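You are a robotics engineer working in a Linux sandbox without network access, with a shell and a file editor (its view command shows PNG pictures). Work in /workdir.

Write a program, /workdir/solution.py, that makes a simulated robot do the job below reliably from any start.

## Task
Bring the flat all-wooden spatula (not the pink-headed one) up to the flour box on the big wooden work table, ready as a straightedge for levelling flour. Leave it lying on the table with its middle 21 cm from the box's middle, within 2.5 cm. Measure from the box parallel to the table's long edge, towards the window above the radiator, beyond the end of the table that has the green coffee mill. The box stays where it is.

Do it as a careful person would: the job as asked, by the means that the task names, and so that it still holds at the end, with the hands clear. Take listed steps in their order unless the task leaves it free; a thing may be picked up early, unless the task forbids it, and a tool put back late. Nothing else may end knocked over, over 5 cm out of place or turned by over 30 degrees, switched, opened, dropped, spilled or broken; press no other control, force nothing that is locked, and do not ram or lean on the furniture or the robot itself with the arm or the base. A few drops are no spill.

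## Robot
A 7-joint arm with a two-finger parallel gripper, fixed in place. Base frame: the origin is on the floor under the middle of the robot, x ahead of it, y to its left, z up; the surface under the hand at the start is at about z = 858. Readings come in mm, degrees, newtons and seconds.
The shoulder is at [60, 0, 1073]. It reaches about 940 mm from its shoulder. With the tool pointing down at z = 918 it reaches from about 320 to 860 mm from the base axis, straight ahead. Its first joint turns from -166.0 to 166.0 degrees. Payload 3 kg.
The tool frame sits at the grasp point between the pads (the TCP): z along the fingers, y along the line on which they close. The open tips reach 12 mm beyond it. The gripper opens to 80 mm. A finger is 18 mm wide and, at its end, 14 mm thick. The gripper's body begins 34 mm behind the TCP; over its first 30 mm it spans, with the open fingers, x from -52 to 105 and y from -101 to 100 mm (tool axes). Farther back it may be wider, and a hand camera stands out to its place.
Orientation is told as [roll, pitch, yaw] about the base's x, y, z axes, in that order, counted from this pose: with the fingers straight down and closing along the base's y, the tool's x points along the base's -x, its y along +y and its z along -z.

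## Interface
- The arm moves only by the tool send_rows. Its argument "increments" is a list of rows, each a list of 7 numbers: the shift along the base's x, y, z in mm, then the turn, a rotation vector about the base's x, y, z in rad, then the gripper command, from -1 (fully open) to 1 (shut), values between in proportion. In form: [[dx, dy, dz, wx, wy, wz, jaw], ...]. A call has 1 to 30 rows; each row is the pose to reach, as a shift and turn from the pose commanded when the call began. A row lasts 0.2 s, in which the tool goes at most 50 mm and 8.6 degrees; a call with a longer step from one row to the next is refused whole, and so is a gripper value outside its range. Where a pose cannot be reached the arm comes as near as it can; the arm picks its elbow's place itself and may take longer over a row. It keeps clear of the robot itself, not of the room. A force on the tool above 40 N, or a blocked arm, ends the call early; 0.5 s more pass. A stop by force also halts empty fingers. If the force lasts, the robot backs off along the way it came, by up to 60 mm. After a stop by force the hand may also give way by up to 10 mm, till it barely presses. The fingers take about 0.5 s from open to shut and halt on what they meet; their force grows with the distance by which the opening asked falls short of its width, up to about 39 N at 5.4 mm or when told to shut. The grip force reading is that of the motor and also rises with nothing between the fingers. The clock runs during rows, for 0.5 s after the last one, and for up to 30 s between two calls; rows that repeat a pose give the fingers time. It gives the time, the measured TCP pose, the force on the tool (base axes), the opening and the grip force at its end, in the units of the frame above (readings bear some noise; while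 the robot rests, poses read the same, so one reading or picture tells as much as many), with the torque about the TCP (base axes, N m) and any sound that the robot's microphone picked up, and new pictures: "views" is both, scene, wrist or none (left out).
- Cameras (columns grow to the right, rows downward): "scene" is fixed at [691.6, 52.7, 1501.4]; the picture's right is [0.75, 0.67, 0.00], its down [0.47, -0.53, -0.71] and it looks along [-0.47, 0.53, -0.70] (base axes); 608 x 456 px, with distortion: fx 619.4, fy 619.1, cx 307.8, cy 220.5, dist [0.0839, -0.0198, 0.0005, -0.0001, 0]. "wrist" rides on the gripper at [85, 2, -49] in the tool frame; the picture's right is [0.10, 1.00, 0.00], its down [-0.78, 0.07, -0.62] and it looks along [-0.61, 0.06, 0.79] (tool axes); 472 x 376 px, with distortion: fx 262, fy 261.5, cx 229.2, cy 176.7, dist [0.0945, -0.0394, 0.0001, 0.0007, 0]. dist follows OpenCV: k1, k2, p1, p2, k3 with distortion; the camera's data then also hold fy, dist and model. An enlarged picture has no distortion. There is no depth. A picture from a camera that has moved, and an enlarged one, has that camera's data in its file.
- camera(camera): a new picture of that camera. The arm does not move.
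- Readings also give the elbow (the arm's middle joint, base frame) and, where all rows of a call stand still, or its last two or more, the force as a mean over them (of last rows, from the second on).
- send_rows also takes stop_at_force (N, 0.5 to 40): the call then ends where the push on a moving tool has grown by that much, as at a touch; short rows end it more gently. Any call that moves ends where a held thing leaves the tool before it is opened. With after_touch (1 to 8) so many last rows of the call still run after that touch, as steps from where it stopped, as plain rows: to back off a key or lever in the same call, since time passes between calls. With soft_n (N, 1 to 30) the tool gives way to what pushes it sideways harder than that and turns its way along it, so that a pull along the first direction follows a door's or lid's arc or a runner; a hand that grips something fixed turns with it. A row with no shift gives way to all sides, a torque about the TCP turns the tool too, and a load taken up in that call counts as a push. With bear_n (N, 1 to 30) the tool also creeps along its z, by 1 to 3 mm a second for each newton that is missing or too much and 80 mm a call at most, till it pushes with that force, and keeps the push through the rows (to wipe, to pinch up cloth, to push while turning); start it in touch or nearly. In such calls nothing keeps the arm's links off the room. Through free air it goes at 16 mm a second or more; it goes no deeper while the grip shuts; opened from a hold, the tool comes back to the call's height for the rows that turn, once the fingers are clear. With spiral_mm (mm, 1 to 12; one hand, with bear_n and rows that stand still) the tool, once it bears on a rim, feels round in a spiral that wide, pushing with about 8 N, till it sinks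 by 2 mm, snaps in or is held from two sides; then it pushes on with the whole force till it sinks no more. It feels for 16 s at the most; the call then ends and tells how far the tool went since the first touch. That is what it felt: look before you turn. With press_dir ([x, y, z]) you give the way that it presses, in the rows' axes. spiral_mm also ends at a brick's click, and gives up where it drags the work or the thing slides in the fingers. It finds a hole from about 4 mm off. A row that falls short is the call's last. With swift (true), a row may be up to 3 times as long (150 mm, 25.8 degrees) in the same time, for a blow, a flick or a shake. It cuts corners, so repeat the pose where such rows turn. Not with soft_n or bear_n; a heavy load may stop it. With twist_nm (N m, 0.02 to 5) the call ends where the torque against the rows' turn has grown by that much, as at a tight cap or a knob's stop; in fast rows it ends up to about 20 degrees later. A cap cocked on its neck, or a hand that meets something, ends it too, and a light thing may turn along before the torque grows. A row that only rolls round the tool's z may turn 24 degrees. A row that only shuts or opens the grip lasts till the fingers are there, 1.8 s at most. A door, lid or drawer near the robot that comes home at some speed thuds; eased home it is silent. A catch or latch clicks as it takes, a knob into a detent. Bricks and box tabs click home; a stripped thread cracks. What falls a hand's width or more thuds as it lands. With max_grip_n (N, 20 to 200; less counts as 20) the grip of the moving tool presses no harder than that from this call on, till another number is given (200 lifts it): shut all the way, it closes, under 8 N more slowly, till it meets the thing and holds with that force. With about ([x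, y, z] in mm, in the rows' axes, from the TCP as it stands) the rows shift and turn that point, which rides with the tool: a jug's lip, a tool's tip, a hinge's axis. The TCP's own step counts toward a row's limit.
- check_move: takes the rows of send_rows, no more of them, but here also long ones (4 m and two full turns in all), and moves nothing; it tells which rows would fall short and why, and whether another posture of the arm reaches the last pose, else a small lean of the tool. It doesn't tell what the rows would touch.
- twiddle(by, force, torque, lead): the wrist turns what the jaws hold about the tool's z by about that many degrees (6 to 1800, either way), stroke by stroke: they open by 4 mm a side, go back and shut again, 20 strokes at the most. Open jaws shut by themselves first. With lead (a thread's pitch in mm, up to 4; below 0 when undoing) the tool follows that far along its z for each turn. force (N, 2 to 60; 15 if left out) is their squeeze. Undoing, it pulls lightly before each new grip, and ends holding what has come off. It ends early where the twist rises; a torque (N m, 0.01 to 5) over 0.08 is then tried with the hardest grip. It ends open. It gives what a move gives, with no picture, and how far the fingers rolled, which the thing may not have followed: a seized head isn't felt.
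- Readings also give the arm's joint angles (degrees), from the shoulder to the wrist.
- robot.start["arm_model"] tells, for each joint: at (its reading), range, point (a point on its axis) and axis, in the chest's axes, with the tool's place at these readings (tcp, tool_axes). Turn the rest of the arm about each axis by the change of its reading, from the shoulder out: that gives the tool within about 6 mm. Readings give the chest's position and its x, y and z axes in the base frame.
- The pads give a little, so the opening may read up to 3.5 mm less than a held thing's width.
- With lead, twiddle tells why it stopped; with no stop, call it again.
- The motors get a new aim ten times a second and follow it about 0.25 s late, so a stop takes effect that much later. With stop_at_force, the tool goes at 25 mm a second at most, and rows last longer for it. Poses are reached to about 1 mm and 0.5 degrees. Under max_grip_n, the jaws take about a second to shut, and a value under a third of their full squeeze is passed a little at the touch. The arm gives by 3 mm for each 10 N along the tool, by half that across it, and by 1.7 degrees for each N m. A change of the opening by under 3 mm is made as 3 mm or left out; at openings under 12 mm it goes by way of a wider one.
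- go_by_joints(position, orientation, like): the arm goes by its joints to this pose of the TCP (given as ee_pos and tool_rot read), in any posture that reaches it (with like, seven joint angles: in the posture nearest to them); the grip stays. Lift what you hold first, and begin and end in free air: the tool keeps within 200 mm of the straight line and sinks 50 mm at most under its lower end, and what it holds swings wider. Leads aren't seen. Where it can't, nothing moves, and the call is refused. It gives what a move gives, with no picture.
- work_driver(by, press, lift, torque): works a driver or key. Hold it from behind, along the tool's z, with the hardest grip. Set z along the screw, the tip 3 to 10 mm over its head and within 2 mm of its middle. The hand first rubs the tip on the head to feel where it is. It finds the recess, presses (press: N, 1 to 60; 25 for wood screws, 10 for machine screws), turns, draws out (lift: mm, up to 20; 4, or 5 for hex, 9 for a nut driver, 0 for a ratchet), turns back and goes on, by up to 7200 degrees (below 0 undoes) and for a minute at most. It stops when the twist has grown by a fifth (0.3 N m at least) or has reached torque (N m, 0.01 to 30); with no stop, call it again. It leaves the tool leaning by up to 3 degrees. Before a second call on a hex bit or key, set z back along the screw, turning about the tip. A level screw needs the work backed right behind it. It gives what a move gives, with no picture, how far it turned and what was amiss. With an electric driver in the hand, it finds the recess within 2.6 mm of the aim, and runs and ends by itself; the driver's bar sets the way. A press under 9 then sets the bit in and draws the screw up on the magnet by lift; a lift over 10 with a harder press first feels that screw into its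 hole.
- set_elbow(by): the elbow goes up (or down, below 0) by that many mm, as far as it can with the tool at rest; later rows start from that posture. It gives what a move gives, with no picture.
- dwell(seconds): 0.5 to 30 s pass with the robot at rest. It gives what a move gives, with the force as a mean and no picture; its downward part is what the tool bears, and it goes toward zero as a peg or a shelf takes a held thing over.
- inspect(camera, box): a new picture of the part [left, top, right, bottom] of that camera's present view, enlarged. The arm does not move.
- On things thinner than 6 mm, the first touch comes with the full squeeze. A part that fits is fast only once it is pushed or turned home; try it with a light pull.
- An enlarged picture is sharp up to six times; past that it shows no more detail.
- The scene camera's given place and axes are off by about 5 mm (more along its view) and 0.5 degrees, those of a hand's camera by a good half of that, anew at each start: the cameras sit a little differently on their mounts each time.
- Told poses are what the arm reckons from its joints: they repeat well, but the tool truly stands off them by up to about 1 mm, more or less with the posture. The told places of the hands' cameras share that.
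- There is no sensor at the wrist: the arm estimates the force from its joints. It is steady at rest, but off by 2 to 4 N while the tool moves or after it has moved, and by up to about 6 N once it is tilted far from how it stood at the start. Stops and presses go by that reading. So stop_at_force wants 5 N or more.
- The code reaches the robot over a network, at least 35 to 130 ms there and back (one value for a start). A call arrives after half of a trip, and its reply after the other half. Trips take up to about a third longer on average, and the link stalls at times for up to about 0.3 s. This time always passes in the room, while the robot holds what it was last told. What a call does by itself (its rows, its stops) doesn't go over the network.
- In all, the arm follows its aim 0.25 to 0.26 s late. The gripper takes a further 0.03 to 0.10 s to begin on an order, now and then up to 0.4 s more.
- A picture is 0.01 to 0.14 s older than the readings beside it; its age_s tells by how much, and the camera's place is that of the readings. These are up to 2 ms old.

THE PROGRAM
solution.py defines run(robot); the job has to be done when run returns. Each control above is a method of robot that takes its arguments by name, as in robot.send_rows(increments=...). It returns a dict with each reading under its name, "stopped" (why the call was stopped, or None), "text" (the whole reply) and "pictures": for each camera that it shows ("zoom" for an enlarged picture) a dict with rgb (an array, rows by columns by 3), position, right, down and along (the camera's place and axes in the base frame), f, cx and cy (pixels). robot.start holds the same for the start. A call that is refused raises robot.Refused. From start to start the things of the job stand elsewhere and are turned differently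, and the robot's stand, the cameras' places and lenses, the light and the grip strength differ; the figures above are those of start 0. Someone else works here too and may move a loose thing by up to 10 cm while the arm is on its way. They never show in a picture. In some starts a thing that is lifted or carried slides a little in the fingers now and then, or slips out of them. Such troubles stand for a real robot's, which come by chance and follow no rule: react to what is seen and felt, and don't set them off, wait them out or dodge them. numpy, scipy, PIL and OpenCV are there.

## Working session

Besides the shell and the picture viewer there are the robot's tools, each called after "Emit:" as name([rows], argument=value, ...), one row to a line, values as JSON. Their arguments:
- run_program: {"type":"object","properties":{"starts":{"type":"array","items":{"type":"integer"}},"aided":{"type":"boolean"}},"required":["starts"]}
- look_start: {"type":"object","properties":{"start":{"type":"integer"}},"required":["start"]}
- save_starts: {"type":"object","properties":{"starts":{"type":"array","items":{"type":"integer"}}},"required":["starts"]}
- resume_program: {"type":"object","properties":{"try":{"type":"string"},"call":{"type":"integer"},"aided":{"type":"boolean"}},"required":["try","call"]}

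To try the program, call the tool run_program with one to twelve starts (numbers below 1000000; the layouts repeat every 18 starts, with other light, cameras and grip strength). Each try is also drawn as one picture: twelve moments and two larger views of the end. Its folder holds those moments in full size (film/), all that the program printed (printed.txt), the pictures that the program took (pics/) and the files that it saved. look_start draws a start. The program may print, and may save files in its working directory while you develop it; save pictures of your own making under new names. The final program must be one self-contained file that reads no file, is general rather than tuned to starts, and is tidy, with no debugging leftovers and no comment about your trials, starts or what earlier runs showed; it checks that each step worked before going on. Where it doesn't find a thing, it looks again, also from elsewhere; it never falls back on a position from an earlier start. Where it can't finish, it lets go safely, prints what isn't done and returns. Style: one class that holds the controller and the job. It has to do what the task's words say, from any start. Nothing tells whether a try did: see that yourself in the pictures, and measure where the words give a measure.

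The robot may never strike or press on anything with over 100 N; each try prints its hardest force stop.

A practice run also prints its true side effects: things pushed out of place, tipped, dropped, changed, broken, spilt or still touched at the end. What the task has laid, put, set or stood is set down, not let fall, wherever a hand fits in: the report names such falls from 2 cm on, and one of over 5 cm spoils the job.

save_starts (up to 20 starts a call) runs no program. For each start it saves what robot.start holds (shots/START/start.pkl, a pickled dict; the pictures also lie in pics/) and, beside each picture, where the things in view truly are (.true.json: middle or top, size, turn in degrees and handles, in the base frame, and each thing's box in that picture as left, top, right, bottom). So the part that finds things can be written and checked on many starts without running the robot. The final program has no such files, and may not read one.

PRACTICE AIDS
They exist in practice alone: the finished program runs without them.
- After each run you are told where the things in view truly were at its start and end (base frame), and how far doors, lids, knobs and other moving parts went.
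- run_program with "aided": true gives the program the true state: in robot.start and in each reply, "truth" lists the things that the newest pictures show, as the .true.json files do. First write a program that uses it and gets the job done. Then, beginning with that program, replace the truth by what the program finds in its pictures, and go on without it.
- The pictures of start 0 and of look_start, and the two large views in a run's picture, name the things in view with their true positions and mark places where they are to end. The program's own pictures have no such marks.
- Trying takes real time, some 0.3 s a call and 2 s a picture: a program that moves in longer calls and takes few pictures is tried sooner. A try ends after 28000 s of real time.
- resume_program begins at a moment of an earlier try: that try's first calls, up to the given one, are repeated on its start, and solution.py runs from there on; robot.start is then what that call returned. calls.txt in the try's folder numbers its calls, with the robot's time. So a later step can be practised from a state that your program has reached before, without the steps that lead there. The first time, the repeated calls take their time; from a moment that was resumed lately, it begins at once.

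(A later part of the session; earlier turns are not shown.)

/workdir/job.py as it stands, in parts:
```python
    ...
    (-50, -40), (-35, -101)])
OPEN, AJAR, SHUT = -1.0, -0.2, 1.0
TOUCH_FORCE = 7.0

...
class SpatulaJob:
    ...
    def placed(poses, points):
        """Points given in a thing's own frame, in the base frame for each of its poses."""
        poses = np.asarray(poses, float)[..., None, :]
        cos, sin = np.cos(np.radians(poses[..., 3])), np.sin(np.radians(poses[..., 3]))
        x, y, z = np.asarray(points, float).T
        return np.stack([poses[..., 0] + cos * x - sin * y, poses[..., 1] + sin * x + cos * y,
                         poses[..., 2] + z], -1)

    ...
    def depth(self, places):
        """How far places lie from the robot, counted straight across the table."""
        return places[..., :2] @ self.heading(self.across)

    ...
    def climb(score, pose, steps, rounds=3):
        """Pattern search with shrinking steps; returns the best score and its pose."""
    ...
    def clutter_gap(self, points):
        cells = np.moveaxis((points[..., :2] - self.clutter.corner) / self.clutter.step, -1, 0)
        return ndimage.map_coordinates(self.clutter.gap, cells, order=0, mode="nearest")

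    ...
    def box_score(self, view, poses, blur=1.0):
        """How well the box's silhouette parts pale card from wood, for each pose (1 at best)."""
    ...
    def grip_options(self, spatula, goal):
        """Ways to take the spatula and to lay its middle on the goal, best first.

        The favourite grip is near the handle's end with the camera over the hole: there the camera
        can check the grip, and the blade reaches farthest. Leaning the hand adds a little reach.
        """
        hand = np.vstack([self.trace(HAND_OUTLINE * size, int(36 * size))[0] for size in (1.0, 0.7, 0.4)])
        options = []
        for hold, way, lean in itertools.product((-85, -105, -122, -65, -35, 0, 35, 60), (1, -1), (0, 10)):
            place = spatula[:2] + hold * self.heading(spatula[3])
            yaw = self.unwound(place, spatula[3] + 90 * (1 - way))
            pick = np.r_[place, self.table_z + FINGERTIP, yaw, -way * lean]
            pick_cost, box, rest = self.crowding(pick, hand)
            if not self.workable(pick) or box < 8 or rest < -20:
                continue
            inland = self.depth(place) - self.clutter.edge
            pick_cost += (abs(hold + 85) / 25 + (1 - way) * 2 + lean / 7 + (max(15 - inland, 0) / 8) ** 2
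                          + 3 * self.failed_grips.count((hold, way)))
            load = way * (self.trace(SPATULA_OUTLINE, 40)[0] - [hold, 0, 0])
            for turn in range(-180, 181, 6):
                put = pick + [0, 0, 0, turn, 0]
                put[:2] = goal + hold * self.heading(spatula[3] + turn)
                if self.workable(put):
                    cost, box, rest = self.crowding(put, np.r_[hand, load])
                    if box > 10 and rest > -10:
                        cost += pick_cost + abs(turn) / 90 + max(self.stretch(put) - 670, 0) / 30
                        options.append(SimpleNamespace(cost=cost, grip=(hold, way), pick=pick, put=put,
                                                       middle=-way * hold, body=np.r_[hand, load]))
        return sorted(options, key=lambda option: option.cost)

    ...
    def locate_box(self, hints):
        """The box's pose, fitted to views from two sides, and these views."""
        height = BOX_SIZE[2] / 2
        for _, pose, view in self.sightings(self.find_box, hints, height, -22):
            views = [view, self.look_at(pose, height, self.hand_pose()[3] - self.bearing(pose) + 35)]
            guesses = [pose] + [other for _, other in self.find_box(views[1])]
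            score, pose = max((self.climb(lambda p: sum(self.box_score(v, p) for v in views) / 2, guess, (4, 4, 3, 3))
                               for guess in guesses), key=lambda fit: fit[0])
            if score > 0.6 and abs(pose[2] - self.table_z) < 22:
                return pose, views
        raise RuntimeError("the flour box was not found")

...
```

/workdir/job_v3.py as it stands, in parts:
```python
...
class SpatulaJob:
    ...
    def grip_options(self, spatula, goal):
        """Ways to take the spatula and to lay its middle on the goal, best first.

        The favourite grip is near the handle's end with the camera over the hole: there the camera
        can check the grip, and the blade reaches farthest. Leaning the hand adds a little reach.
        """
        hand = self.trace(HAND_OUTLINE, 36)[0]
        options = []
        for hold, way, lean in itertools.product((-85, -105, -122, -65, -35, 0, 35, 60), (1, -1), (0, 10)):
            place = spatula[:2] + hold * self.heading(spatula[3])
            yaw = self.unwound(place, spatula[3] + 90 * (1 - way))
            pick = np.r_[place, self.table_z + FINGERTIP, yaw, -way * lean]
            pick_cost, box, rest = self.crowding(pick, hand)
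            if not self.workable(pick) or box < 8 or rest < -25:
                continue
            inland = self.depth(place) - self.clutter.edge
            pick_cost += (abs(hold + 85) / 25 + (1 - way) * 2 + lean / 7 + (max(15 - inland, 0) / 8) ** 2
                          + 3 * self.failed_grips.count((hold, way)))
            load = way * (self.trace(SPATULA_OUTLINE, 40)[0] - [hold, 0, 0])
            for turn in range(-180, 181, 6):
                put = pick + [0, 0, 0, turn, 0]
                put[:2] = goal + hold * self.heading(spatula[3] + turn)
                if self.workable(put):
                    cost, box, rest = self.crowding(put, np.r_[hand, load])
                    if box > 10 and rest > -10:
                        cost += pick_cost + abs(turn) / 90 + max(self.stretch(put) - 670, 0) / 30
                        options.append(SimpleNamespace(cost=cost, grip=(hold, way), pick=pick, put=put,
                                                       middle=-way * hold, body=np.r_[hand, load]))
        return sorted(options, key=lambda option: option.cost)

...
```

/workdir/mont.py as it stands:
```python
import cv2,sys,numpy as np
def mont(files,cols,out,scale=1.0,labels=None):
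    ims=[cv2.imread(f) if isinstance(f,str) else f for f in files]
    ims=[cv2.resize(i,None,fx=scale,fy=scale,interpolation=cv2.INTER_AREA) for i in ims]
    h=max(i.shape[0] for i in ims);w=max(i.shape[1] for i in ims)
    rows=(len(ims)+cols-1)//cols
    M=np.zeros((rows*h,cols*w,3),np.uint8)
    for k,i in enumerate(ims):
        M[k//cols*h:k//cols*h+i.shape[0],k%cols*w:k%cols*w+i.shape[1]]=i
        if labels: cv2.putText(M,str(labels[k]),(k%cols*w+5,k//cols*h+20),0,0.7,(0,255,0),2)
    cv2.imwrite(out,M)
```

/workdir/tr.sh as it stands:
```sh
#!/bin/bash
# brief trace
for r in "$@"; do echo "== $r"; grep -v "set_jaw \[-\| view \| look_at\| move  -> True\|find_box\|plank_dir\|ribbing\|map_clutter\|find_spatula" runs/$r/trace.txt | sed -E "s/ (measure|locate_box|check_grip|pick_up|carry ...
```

```bash
cd /workdir && cat cm.py rv.py; python3 cm.py 013_start45 013_start37
```

```text
from rv import *
import sys,glob,re
ims=[];lab=[]
for f in sorted(sum((glob.glob('runs/'+a) for a in sys.argv[1:]),[])):
    V=load(f[5:]);T=open(f+'/trace.txt').read()
    ns=[int(x) for x in re.findall(r"v(\d+)",re.search(r"map_clutter (.*) ->",T)[1])]
    m=re.search(r"measure .* -> (\[.*?\]) (\[\[.*\]) \[",T);sp=eval(m[1]);box,tz,ac=eval(m[2])
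    last=int(re.findall(r"-> v(\d+)",T[:m.start()])[-1]);ns=sorted(set(ns+[last]))
    views=[rebuild(V[n])[1] for n in ns];p=rebuild(V[ns[0]])[0];p.box=np.array(box);p.table_z=tz;p.across=ac;p.window_side=-1
    p.map_clutter(views,np.array(sp))
    G=p.grid((p.goal()+sp[:2])/2,480,2.5)
    I=np.array([np.dstack([np.where(np.isfinite(p.sample(v,v.light,G)),p.sample(v,v.rgb[...,k].astype(float),G),np.nan) for k in (2,1,0)]) for v in views])
    a=np.nan_to_num(np.nanmedian(I,0)).astype(np.uint8);g=p.clutter_gap(G)
    a[g<0]=a[g<0]//2+np.array([0,0,127],np.uint8);a[np.abs(G[...,:2]@p.heading(ac)-p.clutter.edge)<2]=(255,255,0);a[np.abs(p.box_gap(G))<2]=(0,255,0)
    pl=eval(re.search(r"plan .* -> (\{.*\})",T)[1]);hold,way=pl['grip'];a=np.ascontiguousarray(a)
    for k,c in (('pick',(255,0,0)),('via',(255,255,255)),('put',(0,255,0))):
        for o in (np.c_[HAND_OUTLINE,0*HAND_OUTLINE[:,0]],way*(np.c_[SPATULA_OUTLINE,0*SPATULA_OUTLINE[:,0]]-[hold,0,0])):
            P=(p.placed(pl[k],o)[:,:2]-G[0,0,:2])/2.5;cv2.polylines(a,[P[:,::-1].astype(np.int32)],True,c,1)
    ims.append(np.ascontiguousarray(a[::-1,::-1]));lab.append(f[9:])
mont(ims,4,'pics/m.png',1,lab)
"""rebuild views of a run"""
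import pickle
from job import *
from mont import *
def load(run):
    return pickle.load(open(f'runs/{run}/views.pkl','rb'))
def rebuild(rec):
    cam,v,state,tz,across,box=rec
    p=SpatulaJob(SimpleNamespace(start=state));p.table_z=tz;p.across=across;p.box=box
    pic=dict(rgb=v['rgb'],position=v['position'],right=v['axes'][0],down=v['axes'][1],along=v['axes'][2],f=v['focal'][0],fy=v['focal'][1],cx=v['centre'][0],cy=v['centre'][1],dist=v['dist'])
    return p,p.view(cam,{'pictures':{cam:pic}})
def gray(a,k): return np.dstack([np.nan_to_num(128+k*a).clip(0,255).astype(np.uint8)]*3)
def drawbox(p,v,pose,im,s=1):
    C=np.array(list(itertools.product((-1,1),(-1,1),(0,2))))*BOX_SIZE/2
    P=p.project(v,p.placed(pose,C))
    for i in range(8):
        for b in (1,2,4):
            if not i&b: cv2.line(im,tuple(((P[i]+.5)*s).astype(int).tolist()),tuple(((P[i|b]+.5)*s).astype(int).tolist()),(0,255,0),1)
def drawsp(p,v,pose,im,s=1,col=(0,255,0)):
    P=p.project(v,p.placed(pose,p.trace(SPATULA_OUTLINE,300,6.)[0]))
    for x in P:
        if np.abs(x).max()<3000: cv2.circle(im,tuple(((x+.5)*s).astype(int).tolist()),1,col,-1)
    x=p.project(v,p.placed(pose,[(HOLE_X,0,10)]))[0]
    if np.abs(x).max()<3000: cv2.circle(im,tuple(((x+.5)*s).astype(int).tolist()),3,col,-1)/workdir/cm.py:13: RuntimeWarning: All-NaN slice encountered
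  a=np.nan_to_num(np.nanmedian(I,0)).astype(np.uint8);g=p.clutter_gap(G)
```

```bash
cd /workdir && python3 -c "
import cv2
a=cv2.imread('pics/m.png');print(a.shape);cv2.imwrite('pics/m2.png',cv2.resize(a[:,:780],None,fx=2,fy=2,interpolation=cv2.INTER_CUBIC))"
```

```text
(385, 1540, 3)
```

View /workdir/pics/m2.png

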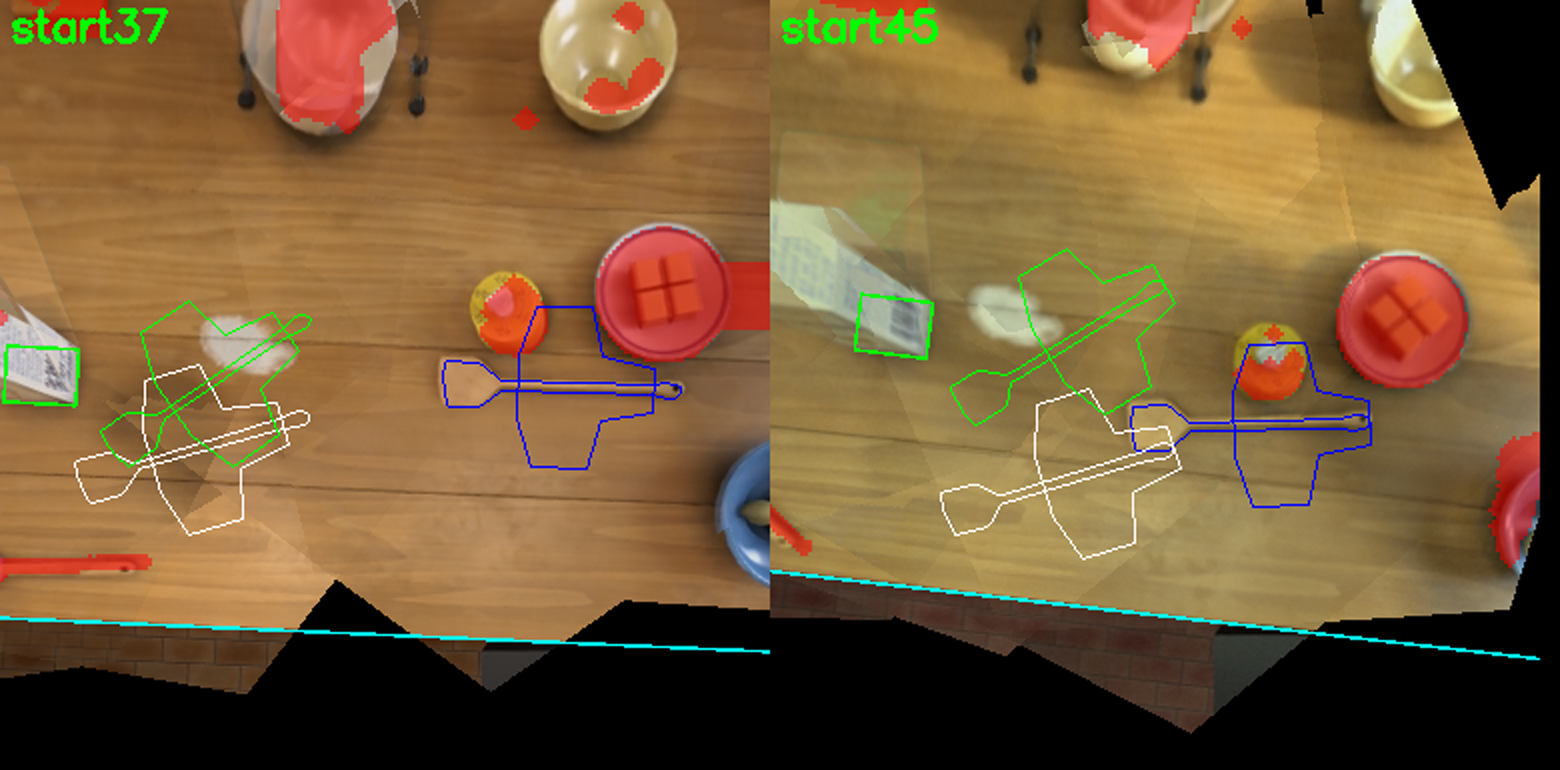

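```bash
cd /workdir && python3 - <<'E'
s=open('job.py').read()
s=s.replace("""OPEN, AJAR, SHUT = -1.0, -0.2, 1.0
""","""FINGER_CORNERS = np.array(list(itertools.product((-12, 12), (-42, -24, 24, 42), (0,))))
OPEN, AJAR, SHUT = -1.0, -0.2, 1.0
""")
s=s.replace("""            inland = self.depth(place) - self.clutter.edge
""","""            inland = self.depth(place) - self.clutter.edge
            cramped = self.clutter_gap(self.placed(pick, FINGER_CORNERS)).min() < 6
""")
s=s.replace("""                          + 3 * self.failed_grips.count((hold, way)))
""","""                          + 15 * cramped + 5 * self.failed_grips.count((hold, way)))
""")
s=s.replace("box < 8 or rest < -20","box < 8 or rest < -25")
s=s.replace("""            score, pose = max((self.climb(lambda p: sum(self.box_score(v, p) for v in views) / 2, guess, (4, 4, 3, 3))
                               for guess in guesses), key=lambda fit: fit[0])
""","""            fits = [self.climb(lambda p: sum(self.box_score(v, p) for v in views) / 2, guess, (4, 4, 3, 3))
                    for guess in guesses]
            score, pose = max(fits, key=lambda fit: fit[0])
""")
open('job.py','w').write(s)
E
python3 t11.py > /tmp/after.txt; diff <(grep -v '   t' /tmp/before.txt) <(grep -v '   t' /tmp/after.txt) | cut -c1-170; cat job.py tail.py stage.py > solution.py
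```

```text
16c16
<    d[69, -60, 0, 5] (-65, 1) lean0 cost15 box45 rest-21(-15,80) short0 turn30
---
>    d[69, -60, 0, 5] (-85, 1) lean0 cost16 box44 rest-18(-18,65) short0 turn30
```

Emit:
run_program(starts=[45,37], aided=true)

```text
start 45: the program ran to its end; ended at 185 s after 134 calls; force stops 0; side effects: none; picture: runs/014_start45/film.png
truly, at the start (base frame, mm): wooden spatula middle [418.0, 185.0, 869.0], turned 86.0 degrees; work table top [852.0, 446.0, 864.0], turned 84.0 degrees; timer dial middle [552.0, 107.0, 914.0], turned to 0.0 degrees (shut 0.0, open 330.0); wind-up timer middle [552.0, 107.0, 884.0], turned -148.0 degrees; cheese cube middle [608.0, -31.0, 883.0], turned 131.0 degrees; cheese cube middle [581.0, -55.0, 883.0], turned 131.0 degrees; cheese cube middle [633.0, -58.0, 883.0], turned 131.0 degrees; cheese cube middle [605.0, -83.0, 883.0], turned 131.0 degrees; saucer middle [607.0, -57.0, 875.0], turned -3.0 degrees; stewed apple piece middle [378.0, -241.0, 879.0], turned 137.0 degrees; stewed apple bowl middle [357.0, -239.0, 890.0], turned 137.0 degrees; stewed apple piece middle [338.0, -220.0, 879.0], turned 137.0 degrees; stewed apple piece middle [347.0, -259.0, 878.0], turned 143.0 degrees; cheese dish middle [895.0, -84.0, 889.0], turned 89.0 degrees
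truly, at the end (base frame, mm): wooden spatula middle [582.0, 367.0, 870.0], turned 121.0 degrees; work table top [852.0, 446.0, 864.0], turned 84.0 degrees; timer dial middle [552.0, 107.0, 914.0], turned to 0.0 degrees (shut 0.0, open 330.0); wind-up timer middle [552.0, 107.0, 884.0], turned -148.0 degrees; flour box middle [606.0, 575.0, 954.0], turned 84.0 degrees
truly, parts that move: timer dial turns from 0 (shut) to 330 (open) degrees: 0 at the start, 0 to 0 on the way, 0 at the end; food mill crank turns from 0 (shut) to 360 (open) degrees: -0 at the start, -0 to -0 on the way, -0 at the end; mill paddle turns from 0 (shut) to 360 (open) degrees: -0 at the start, -0 to -0 on the way, -0 at the end; grater pusher turns from 0 (shut) to 80 (open) degrees: 80 at the start, 80 to 80 on the way, 80 at the end
staged at 96.6
Done: the spatula lies 3 mm from its place by the flour box.

start 37: the program ran to its end; ended at 146 s after 103 calls; force stops 0; side effects: none; picture: runs/014_start37/film.png
truly, at the start (base frame, mm): wooden spatula middle [497.0, 128.0, 861.0], turned 89.0 degrees; work table top [842.0, 497.0, 856.0], turned 88.0 degrees; flour box middle [573.0, 714.0, 946.0], turned 88.0 degrees; silicone spatula middle [335.0, 731.0, 862.0], turned 91.0 degrees
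truly, at the end (base frame, mm): wooden spatula middle [564.0, 506.0, 861.0], turned 124.0 degrees; work table top [842.0, 497.0, 856.0], turned 88.0 degrees; flour box middle [573.0, 714.0, 946.0], turned 88.0 degrees; timer dial middle [641.0, 127.0, 906.0], turned to 0.0 degrees (shut 0.0, open 330.0); wind-up timer middle [641.0, 127.0, 876.0], turned -149.0 degrees
truly, parts that move: timer dial turns from 0 (shut) to 330 (open) degrees: 0 at the start, 0 to 0 on the way, 0 at the end
staged at 64.2
Done: the spatula lies 2 mm from its place by the flour box.
```

```bash
cd /workdir && W=150 ./tr.sh 014_start45 014_start37 | grep -E "==|plan|move|pick_up|carry|measure"; cp job.py solution.py; python3 - <<'E'
import ast,re
s=open('/workdir/solution.py').read();t=ast.parse(s)
names=[n.name for n in ast.walk(t) if isinstance(n,ast.FunctionDef)]+[x.id for n in t.body if isinstance(n,ast.Assign) for x in ast.walk(n) if isinstance(x,ast.Name) and isinstance(x.ctx,ast.Store)]
print([n for n in names if len(re.findall(r'\b'+n+r'\b',s))<2], max(map(len,s.splitlines())))
E
```

```text
== 014_start45
134.1 measure -> [485.3, 126.2, 859.5, 91.2] [[608.0, 571.0, 859.5, 83.5], 859.5, -6.5] [3.4]
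137.9 plan [[485.3, 126.2, 859.5, 91.2], [584.2, 362.3]] -> {cost: 14.4, grip: [-85, 1], pick: [487.1, 41.2, 872.0, 91.2, 0.0], put: [628.3, 289.6, 87
148.5 move  -> False [487.1, 40.9, 876.1, 91.1, 0.0] q[7, 2, -1, 151, 0, 28, -86] o48.0 stopped in row 18: the force on the tool changed by as much  [
151.0 pick_up -> True  [0.2]
151.0 box_has_moved [] -> False  [0.3]
166.6 move  -> False [628.0, 290.4, 877.0, 121.2, 0.3] q[13, 30, 15, 107, -11, 44, -87] o11.5 stopped in row 19: the force on the tool changed by as m
166.6 carry -> None  [0.1]
184.8 measure -> [581.6, 361.1, 863.6, 121.0] [[608.0, 570.0, 860.1, 83.8], 863.6, -6.5] [1.5]
== 014_start37
97.5 measure -> [561.5, 63.1, 852.2, 88.2] [[575.0, 713.0, 852.2, 87.0], 852.25, -2.5] [3.7]
100.9 plan [[561.5, 63.1, 852.2, 88.2], [565.8, 503.2]] -> {cost: 24.84, grip: [0, 1], pick: [561.5, 63.1, 864.8, 88.2, 0.0], put: [565.8, 503.2, 864.
111.5 move  -> False [561.9, 62.8, 868.0, 88.3, 0.2] q[5, 13, 2, 136, -2, 31, -80] o48.0 stopped in row 18: the force on the tool changed by as much  
113.7 pick_up -> True  [0.1]
113.7 box_has_moved [] -> False  [0.4]
129.7 move  -> False [565.9, 503.7, 868.6, 124.3, 0.0] q[31, 44, 17, 86, -15, 52, -71] o10.4 stopped in row 20: the force on the tool changed by as mu
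129.7 carry -> None  [0.0]
146.0 measure -> [564.9, 501.1, 855.5, 124.2] [[575.0, 713.0, 852.8, 86.8], 855.5, -2.5] [1.7]
['__init__'] 115
```

Emit:
run_program(starts=[1008,1009,1010,1011,1012,1013,1014,1015,1016])

```text
start 1008: the program ran to its end; ended at 94 s after 71 calls; force stops 0; side effects: none; picture: runs/015_start1008/film.png
truly, at the start (base frame, mm): wooden spatula middle [322.0, 462.0, 875.0], turned 80.0 degrees; work table top [780.0, 639.0, 870.0], turned 97.0 degrees; timer dial middle [553.0, 233.0, 920.0], turned to 0.0 degrees (shut 0.0, open 330.0); wind-up timer middle [553.0, 233.0, 890.0], turned -76.0 degrees; cheese cube middle [673.0, 80.0, 889.0], turned 151.0 degrees; cheese cube middle [691.0, 112.0, 889.0], turned 151.0 degrees; saucer middle [698.0, 87.0, 881.0], turned 17.0 degrees; cheese cube middle [705.0, 62.0, 889.0], turned 151.0 degrees; cheese cube middle [723.0, 94.0, 889.0], turned 151.0 degrees; stewed apple piece middle [415.0, -114.0, 885.0], turned 142.0 degrees
truly, at the end (base frame, mm): wooden spatula middle [536.0, 575.0, 875.0], turned 56.0 degrees; work table top [780.0, 639.0, 870.0], turned 97.0 degrees; timer dial middle [553.0, 233.0, 920.0], turned to 0.0 degrees (shut 0.0, open 330.0); wind-up timer middle [553.0, 233.0, 890.0], turned -76.0 degrees; flour box middle [507.0, 781.0, 960.0], turned 97.0 degrees
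truly, parts that move: timer dial turns from 0 (shut) to 330 (open) degrees: 0 at the start, 0 to 0 on the way, 0 at the end
Done: the spatula lies 4 mm from its place by the flour box.

start 1009: the program ran to its end; ended at 167 s after 124 calls; force stops 0; side effects: none; picture: runs/015_start1009/film.png
truly, at the start (base frame, mm): wooden spatula middle [497.0, 128.0, 859.0], turned 89.0 degrees; work table top [842.0, 497.0, 853.0], turned 88.0 degrees; timer dial middle [641.0, 127.0, 904.0], turned to 0.0 degrees (shut 0.0, open 330.0); wind-up timer middle [641.0, 127.0, 873.0], turned -149.0 degrees; cheese cube middle [647.0, -42.0, 873.0], turned 101.0 degrees; cheese cube middle [683.0, -35.0, 873.0], turned 101.0 degrees; cheese cube middle [654.0, -78.0, 873.0], turned 101.0 degrees; saucer middle [669.0, -56.0, 865.0], turned -33.0 degrees; cheese cube middle [690.0, -71.0, 873.0], turned 101.0 degrees; stewed apple piece middle [407.0, -169.0, 868.0], turned 97.0 degrees
truly, at the end (base frame, mm): wooden spatula middle [562.0, 508.0, 859.0], turned 130.0 degrees; work table top [842.0, 497.0, 853.0], turned 88.0 degrees; flour box middle [573.0, 714.0, 943.0], turned 88.0 degrees; timer dial middle [641.0, 127.0, 904.0], turned to 0.0 degrees (shut 0.0, open 330.0); wind-up timer middle [641.0, 127.0, 873.0], turned -149.0 degrees
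truly, parts that move: timer dial turns from 0 (shut) to 330 (open) degrees: 0 at the start, 0 to 0 on the way, 0 at the end; mill paddle turns from 0 (shut) to 360 (open) degrees: -0 at the start, -0 to -0 on the way, -0 at the end; food mill crank turns from 0 (shut) to 360 (open) degrees: -0 at the start, -0 to -0 on the way, -0 at the end
The spatula slipped out of the fingers; looking for it again.
The spatula slipped out of the fingers; looking for it again.
Done: the spatula lies 4 mm from its place by the flour box.

start 1010: the program ran to its end; ended at 142 s after 112 calls; force stops 0; side effects: none; picture: runs/015_start1010/film.png
truly, at the start (base frame, mm): wooden spatula middle [689.0, 213.0, 868.0], turned 131.0 degrees; work table top [812.0, 475.0, 862.0], turned 142.0 degrees
truly, at the end (base frame, mm): wooden spatula middle [639.0, 490.0, 868.0], turned 101.0 degrees; work table top [812.0, 475.0, 862.0], turned 142.0 degrees; flour box middle [472.0, 617.0, 952.0], turned 142.0 degrees
truly, parts that move: timer dial turns from 0 (shut) to 330 (open) degrees: 0 at the start, 0 to 0 on the way, 0 at the end
Done: the spatula lies 3 mm from its place by the flour box.

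start 1011: the program ran to its end; ended at 105 s after 80 calls; force stops 0; side effects: none; picture: runs/015_start1011/film.png
truly, at the start (base frame, mm): wooden spatula middle [417.0, 380.0, 858.0], turned 82.0 degrees; work table top [856.0, 430.0, 852.0], turned 85.0 degrees; timer dial middle [574.0, 60.0, 902.0], turned to 0.0 degrees (shut 0.0, open 330.0); wind-up timer middle [574.0, 60.0, 872.0], turned -54.0 degrees; flour box middle [577.0, 572.0, 942.0], turned 85.0 degrees
truly, at the end (base frame, mm): wooden spatula middle [555.0, 360.0, 858.0], turned 46.0 degrees; work table top [856.0, 430.0, 852.0], turned 85.0 degrees; timer dial middle [574.0, 60.0, 902.0], turned to 0.0 degrees (shut 0.0, open 330.0); wind-up timer middle [574.0, 60.0, 872.0], turned -54.0 degrees; flour box middle [577.0, 572.0, 942.0], turned 85.0 degrees
truly, parts that move: timer dial turns from 0 (shut) to 330 (open) degrees: 0 at the start, 0 to 0 on the way, 0 at the end; food mill crank turns from 0 (shut) to 360 (open) degrees: -0 at the start, -0 to -0 on the way, -0 at the end
Done: the spatula lies 7 mm from its place by the flour box.

start 1012: the program ran to its end; ended at 75 s after 55 calls; force stops 0; side effects: none; picture: runs/015_start1012/film.png
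truly, at the start (base frame, mm): wooden spatula middle [361.0, 537.0, 859.0], turned 95.0 degrees; work table top [856.0, 416.0, 853.0], turned 84.0 degrees; flour box middle [595.0, 580.0, 943.0], turned 84.0 degrees
truly, at the end (base frame, mm): wooden spatula middle [569.0, 374.0, 859.0], turned 125.0 degrees; work table top [856.0, 416.0, 853.0], turned 84.0 degrees; timer dial middle [568.0, 55.0, 903.0], turned to 0.0 degrees (shut 0.0, open 330.0); wind-up timer middle [568.0, 55.0, 873.0], turned -135.0 degrees; flour box middle [595.0, 580.0, 943.0], turned 84.0 degrees
truly, parts that move: timer dial turns from 0 (shut) to 330 (open) degrees: 0 at the start, 0 to 0 on the way, 0 at the end
Done: the spatula lies 4 mm from its place by the flour box.

start 1013: the program ran to its end; ended at 73 s after 56 calls; force stops 0; side effects: none; picture: runs/015_start1013/film.png
truly, at the start (base frame, mm): wooden spatula middle [516.0, 469.0, 869.0], turned 95.0 degrees; timer dial middle [637.0, 222.0, 914.0], turned to 0.0 degrees (shut 0.0, open 330.0); wind-up timer middle [637.0, 222.0, 884.0], turned -55.0 degrees; cheese cube middle [701.0, 6.0, 883.0], turned 143.0 degrees; cheese cube middle [679.0, -23.0, 883.0], turned 143.0 degrees; saucer middle [705.0, -20.0, 875.0], turned 9.0 degrees; cheese cube middle [709.0, -45.0, 883.0], turned 143.0 degrees
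truly, at the end (base frame, mm): wooden spatula middle [615.0, 514.0, 869.0], turned 58.0 degrees; work table top [802.0, 542.0, 864.0], turned 96.0 degrees; timer dial middle [637.0, 222.0, 914.0], turned to 0.0 degrees (shut 0.0, open 330.0); wind-up timer middle [637.0, 222.0, 884.0], turned -55.0 degrees; flour box middle [594.0, 721.0, 954.0], turned 96.0 degrees
truly, parts that move: timer dial turns from 0 (shut) to 330 (open) degrees: 0 at the start, 0 to 0 on the way, 0 at the end
Done: the spatula lies 3 mm from its place by the flour box.

start 1014: the program ran to its end; ended at 75 s after 55 calls; force stops 0; side effects: none; picture: runs/015_start1014/film.png
truly, at the start (base frame, mm): wooden spatula middle [273.0, 486.0, 862.0], turned 86.0 degrees; work table top [803.0, 477.0, 857.0], turned 91.0 degrees
truly, at the end (base frame, mm): wooden spatula middle [571.0, 509.0, 862.0], turned 50.0 degrees; work table top [803.0, 477.0, 857.0], turned 91.0 degrees; flour box middle [567.0, 718.0, 947.0], turned 91.0 degrees; timer dial middle [515.0, 93.0, 907.0], turned to 0.0 degrees (shut 0.0, open 330.0); wind-up timer middle [515.0, 93.0, 877.0], turned -111.0 degrees
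truly, parts that move: timer dial turns from 0 (shut) to 330 (open) degrees: 0 at the start, 0 to 0 on the way, 0 at the end
Done: the spatula lies 1 mm from its place by the flour box.

start 1015: the program ran to its end; ended at 73 s after 60 calls; force stops 0; side effects: none; picture: runs/015_start1015/film.png
truly, at the start (base frame, mm): wooden spatula middle [252.0, 348.0, 872.0], turned 171.0 degrees; work table top [342.0, 772.0, 866.0], turned 175.0 degrees; timer dial middle [620.0, 491.0, 916.0], turned to 0.0 degrees (shut 0.0, open 330.0); wind-up timer middle [620.0, 491.0, 886.0], turned -26.0 degrees
truly, at the end (base frame, mm): wooden spatula middle [252.0, 348.0, 872.0], turned 171.0 degrees; work table top [342.0, 772.0, 866.0], turned 175.0 degrees; timer dial middle [620.0, 491.0, 916.0], turned to 0.0 degrees (shut 0.0, open 330.0); wind-up timer middle [620.0, 491.0, 886.0], turned -26.0 degrees
truly, parts that move: timer dial turns from 0 (shut) to 330 (open) degrees: 0 at the start, 0 to 0 on the way, 0 at the end; churn crank turns from 0 (shut) to 360 (open) degrees: 0 at the start, 0 to 0 on the way, 0 at the end; food mill crank turns from 0 (shut) to 360 (open) degrees: -0 at the start, -0 to -0 on the way, -0 at the end; mill paddle turns from 0 (shut) to 360 (open) degrees: -0 at the start, -0 to -0 on the way, -0 at the end; citrus press lever turns from 0 (shut) to 95 (open) degrees: 95 at the start, 95 to 95 on the way, 95 at the end
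Not done: the wooden spatula was not found.

start 1016: the program ran to its end; ended at 104 s after 82 calls; force stops 0; side effects: none; picture: runs/015_start1016/film.png
truly, at the start (base frame, mm): wooden spatula middle [359.0, 408.0, 863.0], turned 74.0 degrees; work table top [801.0, 557.0, 858.0], turned 91.0 degrees
truly, at the end (base frame, mm): wooden spatula middle [536.0, 633.0, 863.0], turned 56.0 degrees; work table top [801.0, 557.0, 858.0], turned 91.0 degrees; flour box middle [524.0, 840.0, 948.0], turned 91.0 degrees; timer dial middle [611.0, 236.0, 908.0], turned to 0.0 degrees (shut 0.0, open 330.0); wind-up timer middle [611.0, 236.0, 878.0], turned -94.0 degrees
truly, parts that move: timer dial turns from 0 (shut) to 330 (open) degrees: 0 at the start, 0 to 0 on the way, 0 at the end
Done: the spatula lies 5 mm from its place by the flour box.
```

Emit:
run_program(starts=[1017,1018,1019,1020,1021,1022,1023,1024,1025])

```text
start 1017: the program ran to its end; ended at 79 s after 57 calls; force stops 0; side effects: none; picture: runs/016_start1017/film.png
truly, at the start (base frame, mm): wooden spatula middle [418.0, 185.0, 861.0], turned 86.0 degrees; timer dial middle [552.0, 107.0, 905.0], turned to 0.0 degrees (shut 0.0, open 330.0); wind-up timer middle [552.0, 107.0, 875.0], turned -148.0 degrees; cheese cube middle [608.0, -31.0, 875.0], turned 131.0 degrees; cheese cube middle [581.0, -55.0, 875.0], turned 131.0 degrees; saucer middle [607.0, -57.0, 867.0], turned -3.0 degrees; cheese cube middle [633.0, -59.0, 875.0], turned 131.0 degrees; cheese cube middle [605.0, -83.0, 875.0], turned 131.0 degrees; stewed apple piece middle [338.0, -220.0, 870.0], turned 137.0 degrees
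truly, at the end (base frame, mm): wooden spatula middle [579.0, 373.0, 861.0], turned 122.0 degrees; work table top [853.0, 446.0, 855.0], turned 84.0 degrees; timer dial middle [552.0, 107.0, 905.0], turned to 0.0 degrees (shut 0.0, open 330.0); wind-up timer middle [552.0, 107.0, 875.0], turned -148.0 degrees; flour box middle [606.0, 575.0, 945.0], turned 84.0 degrees
truly, parts that move: timer dial turns from 0 (shut) to 330 (open) degrees: 0 at the start, 0 to 0 on the way, 0 at the end; food mill crank turns from 0 (shut) to 360 (open) degrees: -0 at the start, -0 to -0 on the way, -0 at the end
Done: the spatula lies 9 mm from its place by the flour box.

start 1018: the program ran to its end; ended at 76 s after 56 calls; force stops 0; side effects: none; picture: runs/016_start1018/film.png
truly, at the start (base frame, mm): wooden spatula middle [290.0, 533.0, 869.0], turned 113.0 degrees; work table top [770.0, 520.0, 863.0], turned 94.0 degrees; timer dial middle [533.0, 186.0, 913.0], turned to 0.0 degrees (shut 0.0, open 330.0); wind-up timer middle [533.0, 186.0, 883.0], turned -70.0 degrees; flour box middle [502.0, 823.0, 953.0], turned 94.0 degrees
truly, at the end (base frame, mm): wooden spatula middle [515.0, 615.0, 869.0], turned 131.0 degrees; work table top [770.0, 520.0, 863.0], turned 94.0 degrees; flour box middle [502.0, 823.0, 953.0], turned 94.0 degrees; timer dial middle [533.0, 186.0, 913.0], turned to 0.0 degrees (shut 0.0, open 330.0)
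truly, parts that move: timer dial turns from 0 (shut) to 330 (open) degrees: 0 at the start, 0 to 0 on the way, 0 at the end; mill paddle turns from 0 (shut) to 360 (open) degrees: -0 at the start, -0 to -0 on the way, -0 at the end; food mill crank turns from 0 (shut) to 360 (open) degrees: -0 at the start, -0 to -0 on the way, -0 at the end
Done: the spatula lies 2 mm from its place by the flour box.

start 1019: the program ran to its end; ended at 105 s after 81 calls; force stops 0; side effects: none; picture: runs/016_start1019/film.png
truly, at the start (base frame, mm): wooden spatula middle [450.0, 460.0, 859.0], turned 108.0 degrees; work table top [784.0, 621.0, 853.0], turned 96.0 degrees; timer dial middle [569.0, 284.0, 903.0], turned to 0.0 degrees (shut 0.0, open 330.0); wind-up timer middle [569.0, 284.0, 873.0], turned -61.0 degrees
truly, at the end (base frame, mm): wooden spatula middle [596.0, 653.0, 859.0], turned 58.0 degrees; work table top [784.0, 621.0, 853.0], turned 96.0 degrees; timer dial middle [569.0, 284.0, 903.0], turned to 0.0 degrees (shut 0.0, open 330.0); wind-up timer middle [569.0, 284.0, 873.0], turned -61.0 degrees; flour box middle [570.0, 858.0, 943.0], turned 96.0 degrees
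truly, parts that move: timer dial turns from 0 (shut) to 330 (open) degrees: 0 at the start, 0 to 0 on the way, 0 at the end
Done: the spatula lies 1 mm from its place by the flour box.

start 1020: the program ran to its end; ended at 118 s after 89 calls; force stops 0; side effects: none; picture: runs/016_start1020/film.png
truly, at the start (base frame, mm): wooden spatula middle [297.0, 311.0, 866.0], turned 85.0 degrees; work table top [794.0, 568.0, 860.0], turned 92.0 degrees
truly, at the end (base frame, mm): wooden spatula middle [633.0, 693.0, 866.0], turned 51.0 degrees; work table top [794.0, 568.0, 860.0], turned 92.0 degrees; timer dial middle [599.0, 237.0, 911.0], turned to 0.0 degrees (shut 0.0, open 330.0); wind-up timer middle [599.0, 237.0, 880.0], turned -69.0 degrees
truly, parts that move: timer dial turns from 0 (shut) to 330 (open) degrees: 0 at the start, 0 to 0 on the way, 0 at the end
The spatula slipped out of the fingers; looking for it again.
Done: the spatula lies 5 mm from its place by the flour box.

start 1021: the program ran to its end; ended at 237 s after 180 calls; force stops 0; side effects: none; picture: runs/016_start1021/film.png
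truly, at the start (base frame, mm): wooden spatula middle [389.0, 135.0, 864.0], turned 91.0 degrees; work table top [873.0, 386.0, 858.0], turned 83.0 degrees; stewed apple piece middle [377.0, -237.0, 872.0], turned 47.0 degrees; stewed apple bowl middle [396.0, -248.0, 884.0], turned 41.0 degrees; stewed apple piece middle [417.0, -231.0, 873.0], turned 41.0 degrees; stewed apple piece middle [391.0, -269.0, 873.0], turned 41.0 degrees; cheese cube middle [609.0, -141.0, 878.0], turned 131.0 degrees; cheese cube middle [637.0, -116.0, 878.0], turned 131.0 degrees; cheese cube middle [633.0, -168.0, 878.0], turned 131.0 degrees; saucer middle [635.0, -142.0, 870.0], turned -2.0 degrees; cheese cube middle [661.0, -144.0, 878.0], turned 131.0 degrees; timer dial middle [642.0, 108.0, 908.0], turned to 0.0 degrees (shut 0.0, open 330.0); wind-up timer middle [642.0, 108.0, 878.0], turned -66.0 degrees; sponge middle [339.0, -456.0, 874.0]
truly, at the end (base frame, mm): wooden spatula middle [638.0, 325.0, 864.0], turned 120.0 degrees; work table top [873.0, 386.0, 858.0], turned 83.0 degrees; timer dial middle [642.0, 108.0, 908.0], turned to 0.0 degrees (shut 0.0, open 330.0); wind-up timer middle [642.0, 108.0, 878.0], turned -66.0 degrees; flour box middle [665.0, 536.0, 948.0], turned 83.0 degrees
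truly, parts that move: timer dial turns from 0 (shut) to 330 (open) degrees: 0 at the start, 0 to 0 on the way, 0 at the end
The spatula slipped out of the fingers; looking for it again.
The spatula slipped out of the fingers; looking for it again.
The spatula slipped out of the fingers; looking for it again.
Done: the spatula lies 1 mm from its place by the flour box.

start 1022: the program ran to its end; ended at 101 s after 81 calls; force stops 0; side effects: none; picture: runs/016_start1022/film.png
truly, at the start (base frame, mm): wooden spatula middle [566.0, 372.0, 861.0], turned 92.0 degrees; work table top [836.0, 520.0, 855.0], turned 91.0 degrees; timer dial middle [666.0, 181.0, 905.0], turned to 0.0 degrees (shut 0.0, open 330.0); wind-up timer middle [666.0, 181.0, 875.0], turned -145.0 degrees; stewed apple piece middle [461.0, -141.0, 870.0], turned 63.0 degrees; stewed apple bowl middle [448.0, -165.0, 881.0], turned 63.0 degrees; cheese cube middle [702.0, -47.0, 874.0], turned 60.0 degrees
truly, at the end (base frame, mm): wooden spatula middle [697.0, 511.0, 861.0], turned 53.0 degrees; work table top [836.0, 520.0, 855.0], turned 91.0 degrees; timer dial middle [666.0, 181.0, 905.0], turned to 0.0 degrees (shut 0.0, open 330.0); wind-up timer middle [666.0, 181.0, 875.0], turned -145.0 degrees; food mill crank middle [981.0, 330.0, 1087.0], turned to -0.0 degrees (shut 0.0, open 360.0); flour box middle [690.0, 722.0, 945.0], turned 91.0 degrees; mill paddle middle [979.0, 375.0, 1003.0], turned to -0.0 degrees (shut 0.0, open 360.0); food mill middle [987.0, 342.0, 960.0], turned -89.0 degrees
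truly, parts that move: timer dial turns from 0 (shut) to 330 (open) degrees: 0 at the start, 0 to 0 on the way, 0 at the end; food mill crank turns from 0 (shut) to 360 (open) degrees: -0 at the start, -0 to -0 on the way, -0 at the end; mill paddle turns from 0 (shut) to 360 (open) degrees: -0 at the start, -0 to -0 on the way, -0 at the end
Done: the spatula lies 3 mm from its place by the flour box.

start 1023: the program ran to its end; ended at 107 s after 80 calls; force stops 0; side effects: none; picture: runs/016_start1023/film.png
truly, at the start (base frame, mm): wooden spatula middle [376.0, 621.0, 857.0], turned 94.0 degrees; work table top [886.0, 470.0, 851.0], turned 88.0 degrees; flour box middle [657.0, 577.0, 941.0], turned 88.0 degrees
truly, at the end (base frame, mm): wooden spatula middle [646.0, 370.0, 857.0], turned 130.0 degrees; work table top [886.0, 470.0, 851.0], turned 88.0 degrees; timer dial middle [613.0, 151.0, 902.0], turned to 0.0 degrees (shut 0.0, open 330.0); wind-up timer middle [613.0, 151.0, 871.0], turned -80.0 degrees; flour box middle [657.0, 577.0, 941.0], turned 88.0 degrees
truly, parts that move: timer dial turns from 0 (shut) to 330 (open) degrees: 0 at the start, 0 to 0 on the way, 0 at the end
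Done: the spatula lies 5 mm from its place by the flour box.

start 1024: the program ran to its end; ended at 203 s after 146 calls; force stops 0; side effects: none; picture: runs/016_start1024/film.png
truly, at the start (base frame, mm): wooden spatula middle [425.0, 362.0, 865.0], turned -177.0 degrees; work table top [279.0, 778.0, 860.0], turned 176.0 degrees; silicone spatula middle [-160.0, 289.0, 866.0], turned 154.0 degrees; walnut middle [-303.0, 616.0, 879.0], turned 12.0 degrees; walnut middle [-278.0, 638.0, 879.0], turned -40.0 degrees; walnut bowl middle [-305.0, 647.0, 883.0], turned -176.0 degrees; walnut middle [-294.0, 666.0, 879.0], turned 35.0 degrees; walnut middle [-336.0, 646.0, 879.0], turned -135.0 degrees; flour box middle [-90.0, 769.0, 950.0], turned 176.0 degrees; orange half middle [-444.0, 445.0, 878.0], turned 176.0 degrees; orange half middle [-451.0, 345.0, 878.0], turned 176.0 degrees; cherry middle [-482.0, 628.0, 874.0], turned -140.0 degrees; ramekin middle [-481.0, 647.0, 881.0], turned 176.0 degrees; cherry middle [-480.0, 666.0, 874.0], turned -125.0 degrees; orange half middle [-544.0, 451.0, 878.0], turned 176.0 degrees; cherry middle [-500.0, 649.0, 874.0], turned -22.0 degrees
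truly, at the end (base frame, mm): wooden spatula middle [118.0, 760.0, 865.0], turned 134.0 degrees; work table top [279.0, 778.0, 860.0], turned 176.0 degrees; flour box middle [-90.0, 769.0, 950.0], turned 176.0 degrees
truly, parts that move: timer dial turns from 0 (shut) to 330 (open) degrees: 0 at the start, 0 to 0 on the way, 0 at the end; food mill crank turns from 0 (shut) to 360 (open) degrees: -0 at the start, -0 to -0 on the way, -0 at the end; mill paddle turns from 0 (shut) to 360 (open) degrees: -0 at the start, -0 to -0 on the way, -0 at the end
The spatula slipped out of the fingers; looking for it again.
The spatula slipped out of the fingers; looking for it again.
Done: the spatula lies 1 mm from its place by the flour box.

start 1025: the program ran to its end; ended at 76 s after 57 calls; force stops 0; side effects: none; picture: runs/016_start1025/film.png
truly, at the start (base frame, mm): wooden spatula middle [508.0, 645.0, 859.0], turned 89.0 degrees; work table top [869.0, 459.0, 853.0], turned 89.0 degrees; timer dial middle [643.0, 142.0, 903.0], turned to 0.0 degrees (shut 0.0, open 330.0); wind-up timer middle [643.0, 142.0, 873.0], turned -127.0 degrees; cheese cube middle [663.0, -100.0, 872.0], turned 89.0 degrees
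truly, at the end (base frame, mm): wooden spatula middle [730.0, 465.0, 859.0], turned 52.0 degrees; work table top [869.0, 459.0, 853.0], turned 89.0 degrees; timer dial middle [643.0, 142.0, 903.0], turned to 0.0 degrees (shut 0.0, open 330.0); wind-up timer middle [643.0, 142.0, 873.0], turned -127.0 degrees; food mill crank middle [1006.0, 264.0, 1085.0], turned to -0.0 degrees (shut 0.0, open 360.0); flour box middle [727.0, 676.0, 943.0], turned 89.0 degrees; mill paddle middle [1007.0, 309.0, 1001.0], turned to -0.0 degrees (shut 0.0, open 360.0); food mill middle [1013.0, 275.0, 958.0], turned -91.0 degrees
truly, parts that move: timer dial turns from 0 (shut) to 330 (open) degrees: 0 at the start, 0 to 0 on the way, 0 at the end; food mill crank turns from 0 (shut) to 360 (open) degrees: -0 at the start, -0 to -0 on the way, -0 at the end; mill paddle turns from 0 (shut) to 360 (open) degrees: -0 at the start, -0 to -0 on the way, -0 at the end
Done: the spatula lies 6 mm from its place by the flour box.
```

View /workdir/runs/015_start1015/film.png

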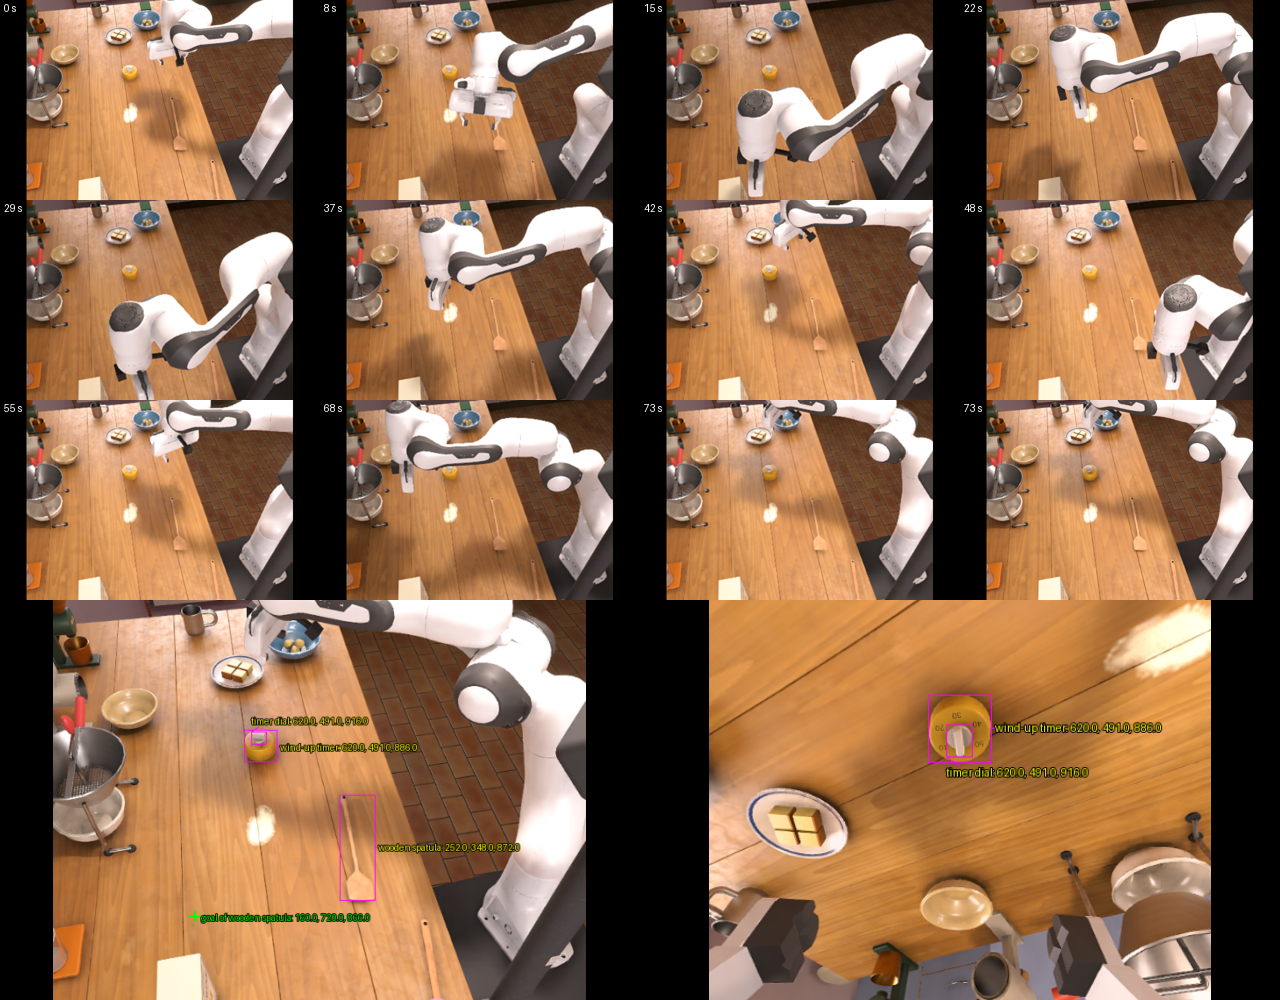

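```bash
cd /workdir && ls runs/015_start1015 runs/015_start1015/pics; cut -c1-200 runs/015_start1015/calls.txt; cat mont.py; ls runs | grep -E "start(7|25|43)$"
```

```text
runs/015_start1015:
calls.txt
film
film.png
pics
printed.txt
solution.py

runs/015_start1015/pics:
000_scene.json
000_scene.png
000_wrist.json
000_wrist.png
003_wrist.json
003_wrist.png
004_zoom.json
004_zoom.png
008_wrist.json
008_wrist.png
009_zoom.json
009_zoom.png
013_wrist.json
013_wrist.png
016_wrist.json
016_wrist.png
020_wrist.json
020_wrist.png
021_scene.json
021_scene.png
024_wrist.json
024_wrist.png
028_wrist.json
028_wrist.png
032_wrist.json
032_wrist.png
036_wrist.json
036_wrist.png
039_wrist.json
039_wrist.png
045_wrist.json
045_wrist.png
048_wrist.json
048_wrist.png
051_wrist.json
051_wrist.png
055_wrist.json
055_wrist.png
059_wrist.json
059_wrist.png
063_wrist.json
063_wrist.png
067_wrist.json
067_wrist.png
071_wrist.json
071_wrist.png
1 2.2 s go_by_joints
2 3.0 s send_rows
3 3.1 s camera
4 3.1 s inspect
5 8.2 s go_by_joints
6 9.0 s send_rows
7 9.0 s camera
8 9.1 s inspect
9 14.8 s go_by_joints
10 15.6 s send_rows
11 15.7 s camera
12 17.8 s go_by_joints
13 18.5 s send_rows
14 18.6 s camera
15 20.2 s go_by_joints
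16 21.0 s send_rows
17 21.1 s camera
18 22.2 s camera
19 25.0 s go_by_joints
20 25.8 s send_rows
21 25.8 s camera
22 28.7 s go_by_joints
23 29.5 s send_rows
24 29.5 s camera
25 30.2 s check_move
26 33.2 s send_rows
27 33.3 s camera
28 36.9 s go_by_joints
29 38.4 s send_rows
30 38.4 s camera
31 40.7 s go_by_joints
32 41.6 s send_rows
33 41.7 s camera
34 42.4 s check_move
35 47.6 s send_rows
36 47.6 s camera
37 48.5 s check_move
38 48.6 s camera
39 51.3 s go_by_joints
40 52.0 s send_rows
41 52.1 s camera
42 54.7 s go_by_joints
43 55.5 s send_rows
44 55.5 s camera
45 59.4 s go_by_joints
46 60.9 s send_rows
47 60.9 s camera
48 61.8 s check_move
49 64.4 s send_rows
50 64.5 s camera
51 68.0 s go_by_joints
52 69.5 s send_rows
53 69.6 s camera
54 71.8 s go_by_joints
55 73.3 s send_rows
56 73.4 s camera
import cv2,sys,numpy as np
def mont(files,cols,out,scale=1.0,labels=None):
    ims=[cv2.imread(f) if isinstance(f,str) else f for f in files]
    ims=[cv2.resize(i,None,fx=scale,fy=scale,interpolation=cv2.INTER_AREA) for i in ims]
    h=max(i.shape[0] for i in ims);w=max(i.shape[1] for i in ims)
    rows=(len(ims)+cols-1)//cols
    M=np.zeros((rows*h,cols*w,3),np.uint8)
    for k,i in enumerate(ims):
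        M[k//cols*h:k//cols*h+i.shape[0],k%cols*w:k%cols*w+i.shape[1]]=i
        if labels: cv2.putText(M,str(labels[k]),(k%cols*w+5,k//cols*h+20),0,0.7,(0,255,0),2)
    cv2.imwrite(out,M)
004_start7
005_start7
008_start7
009_start7
010_start43
```

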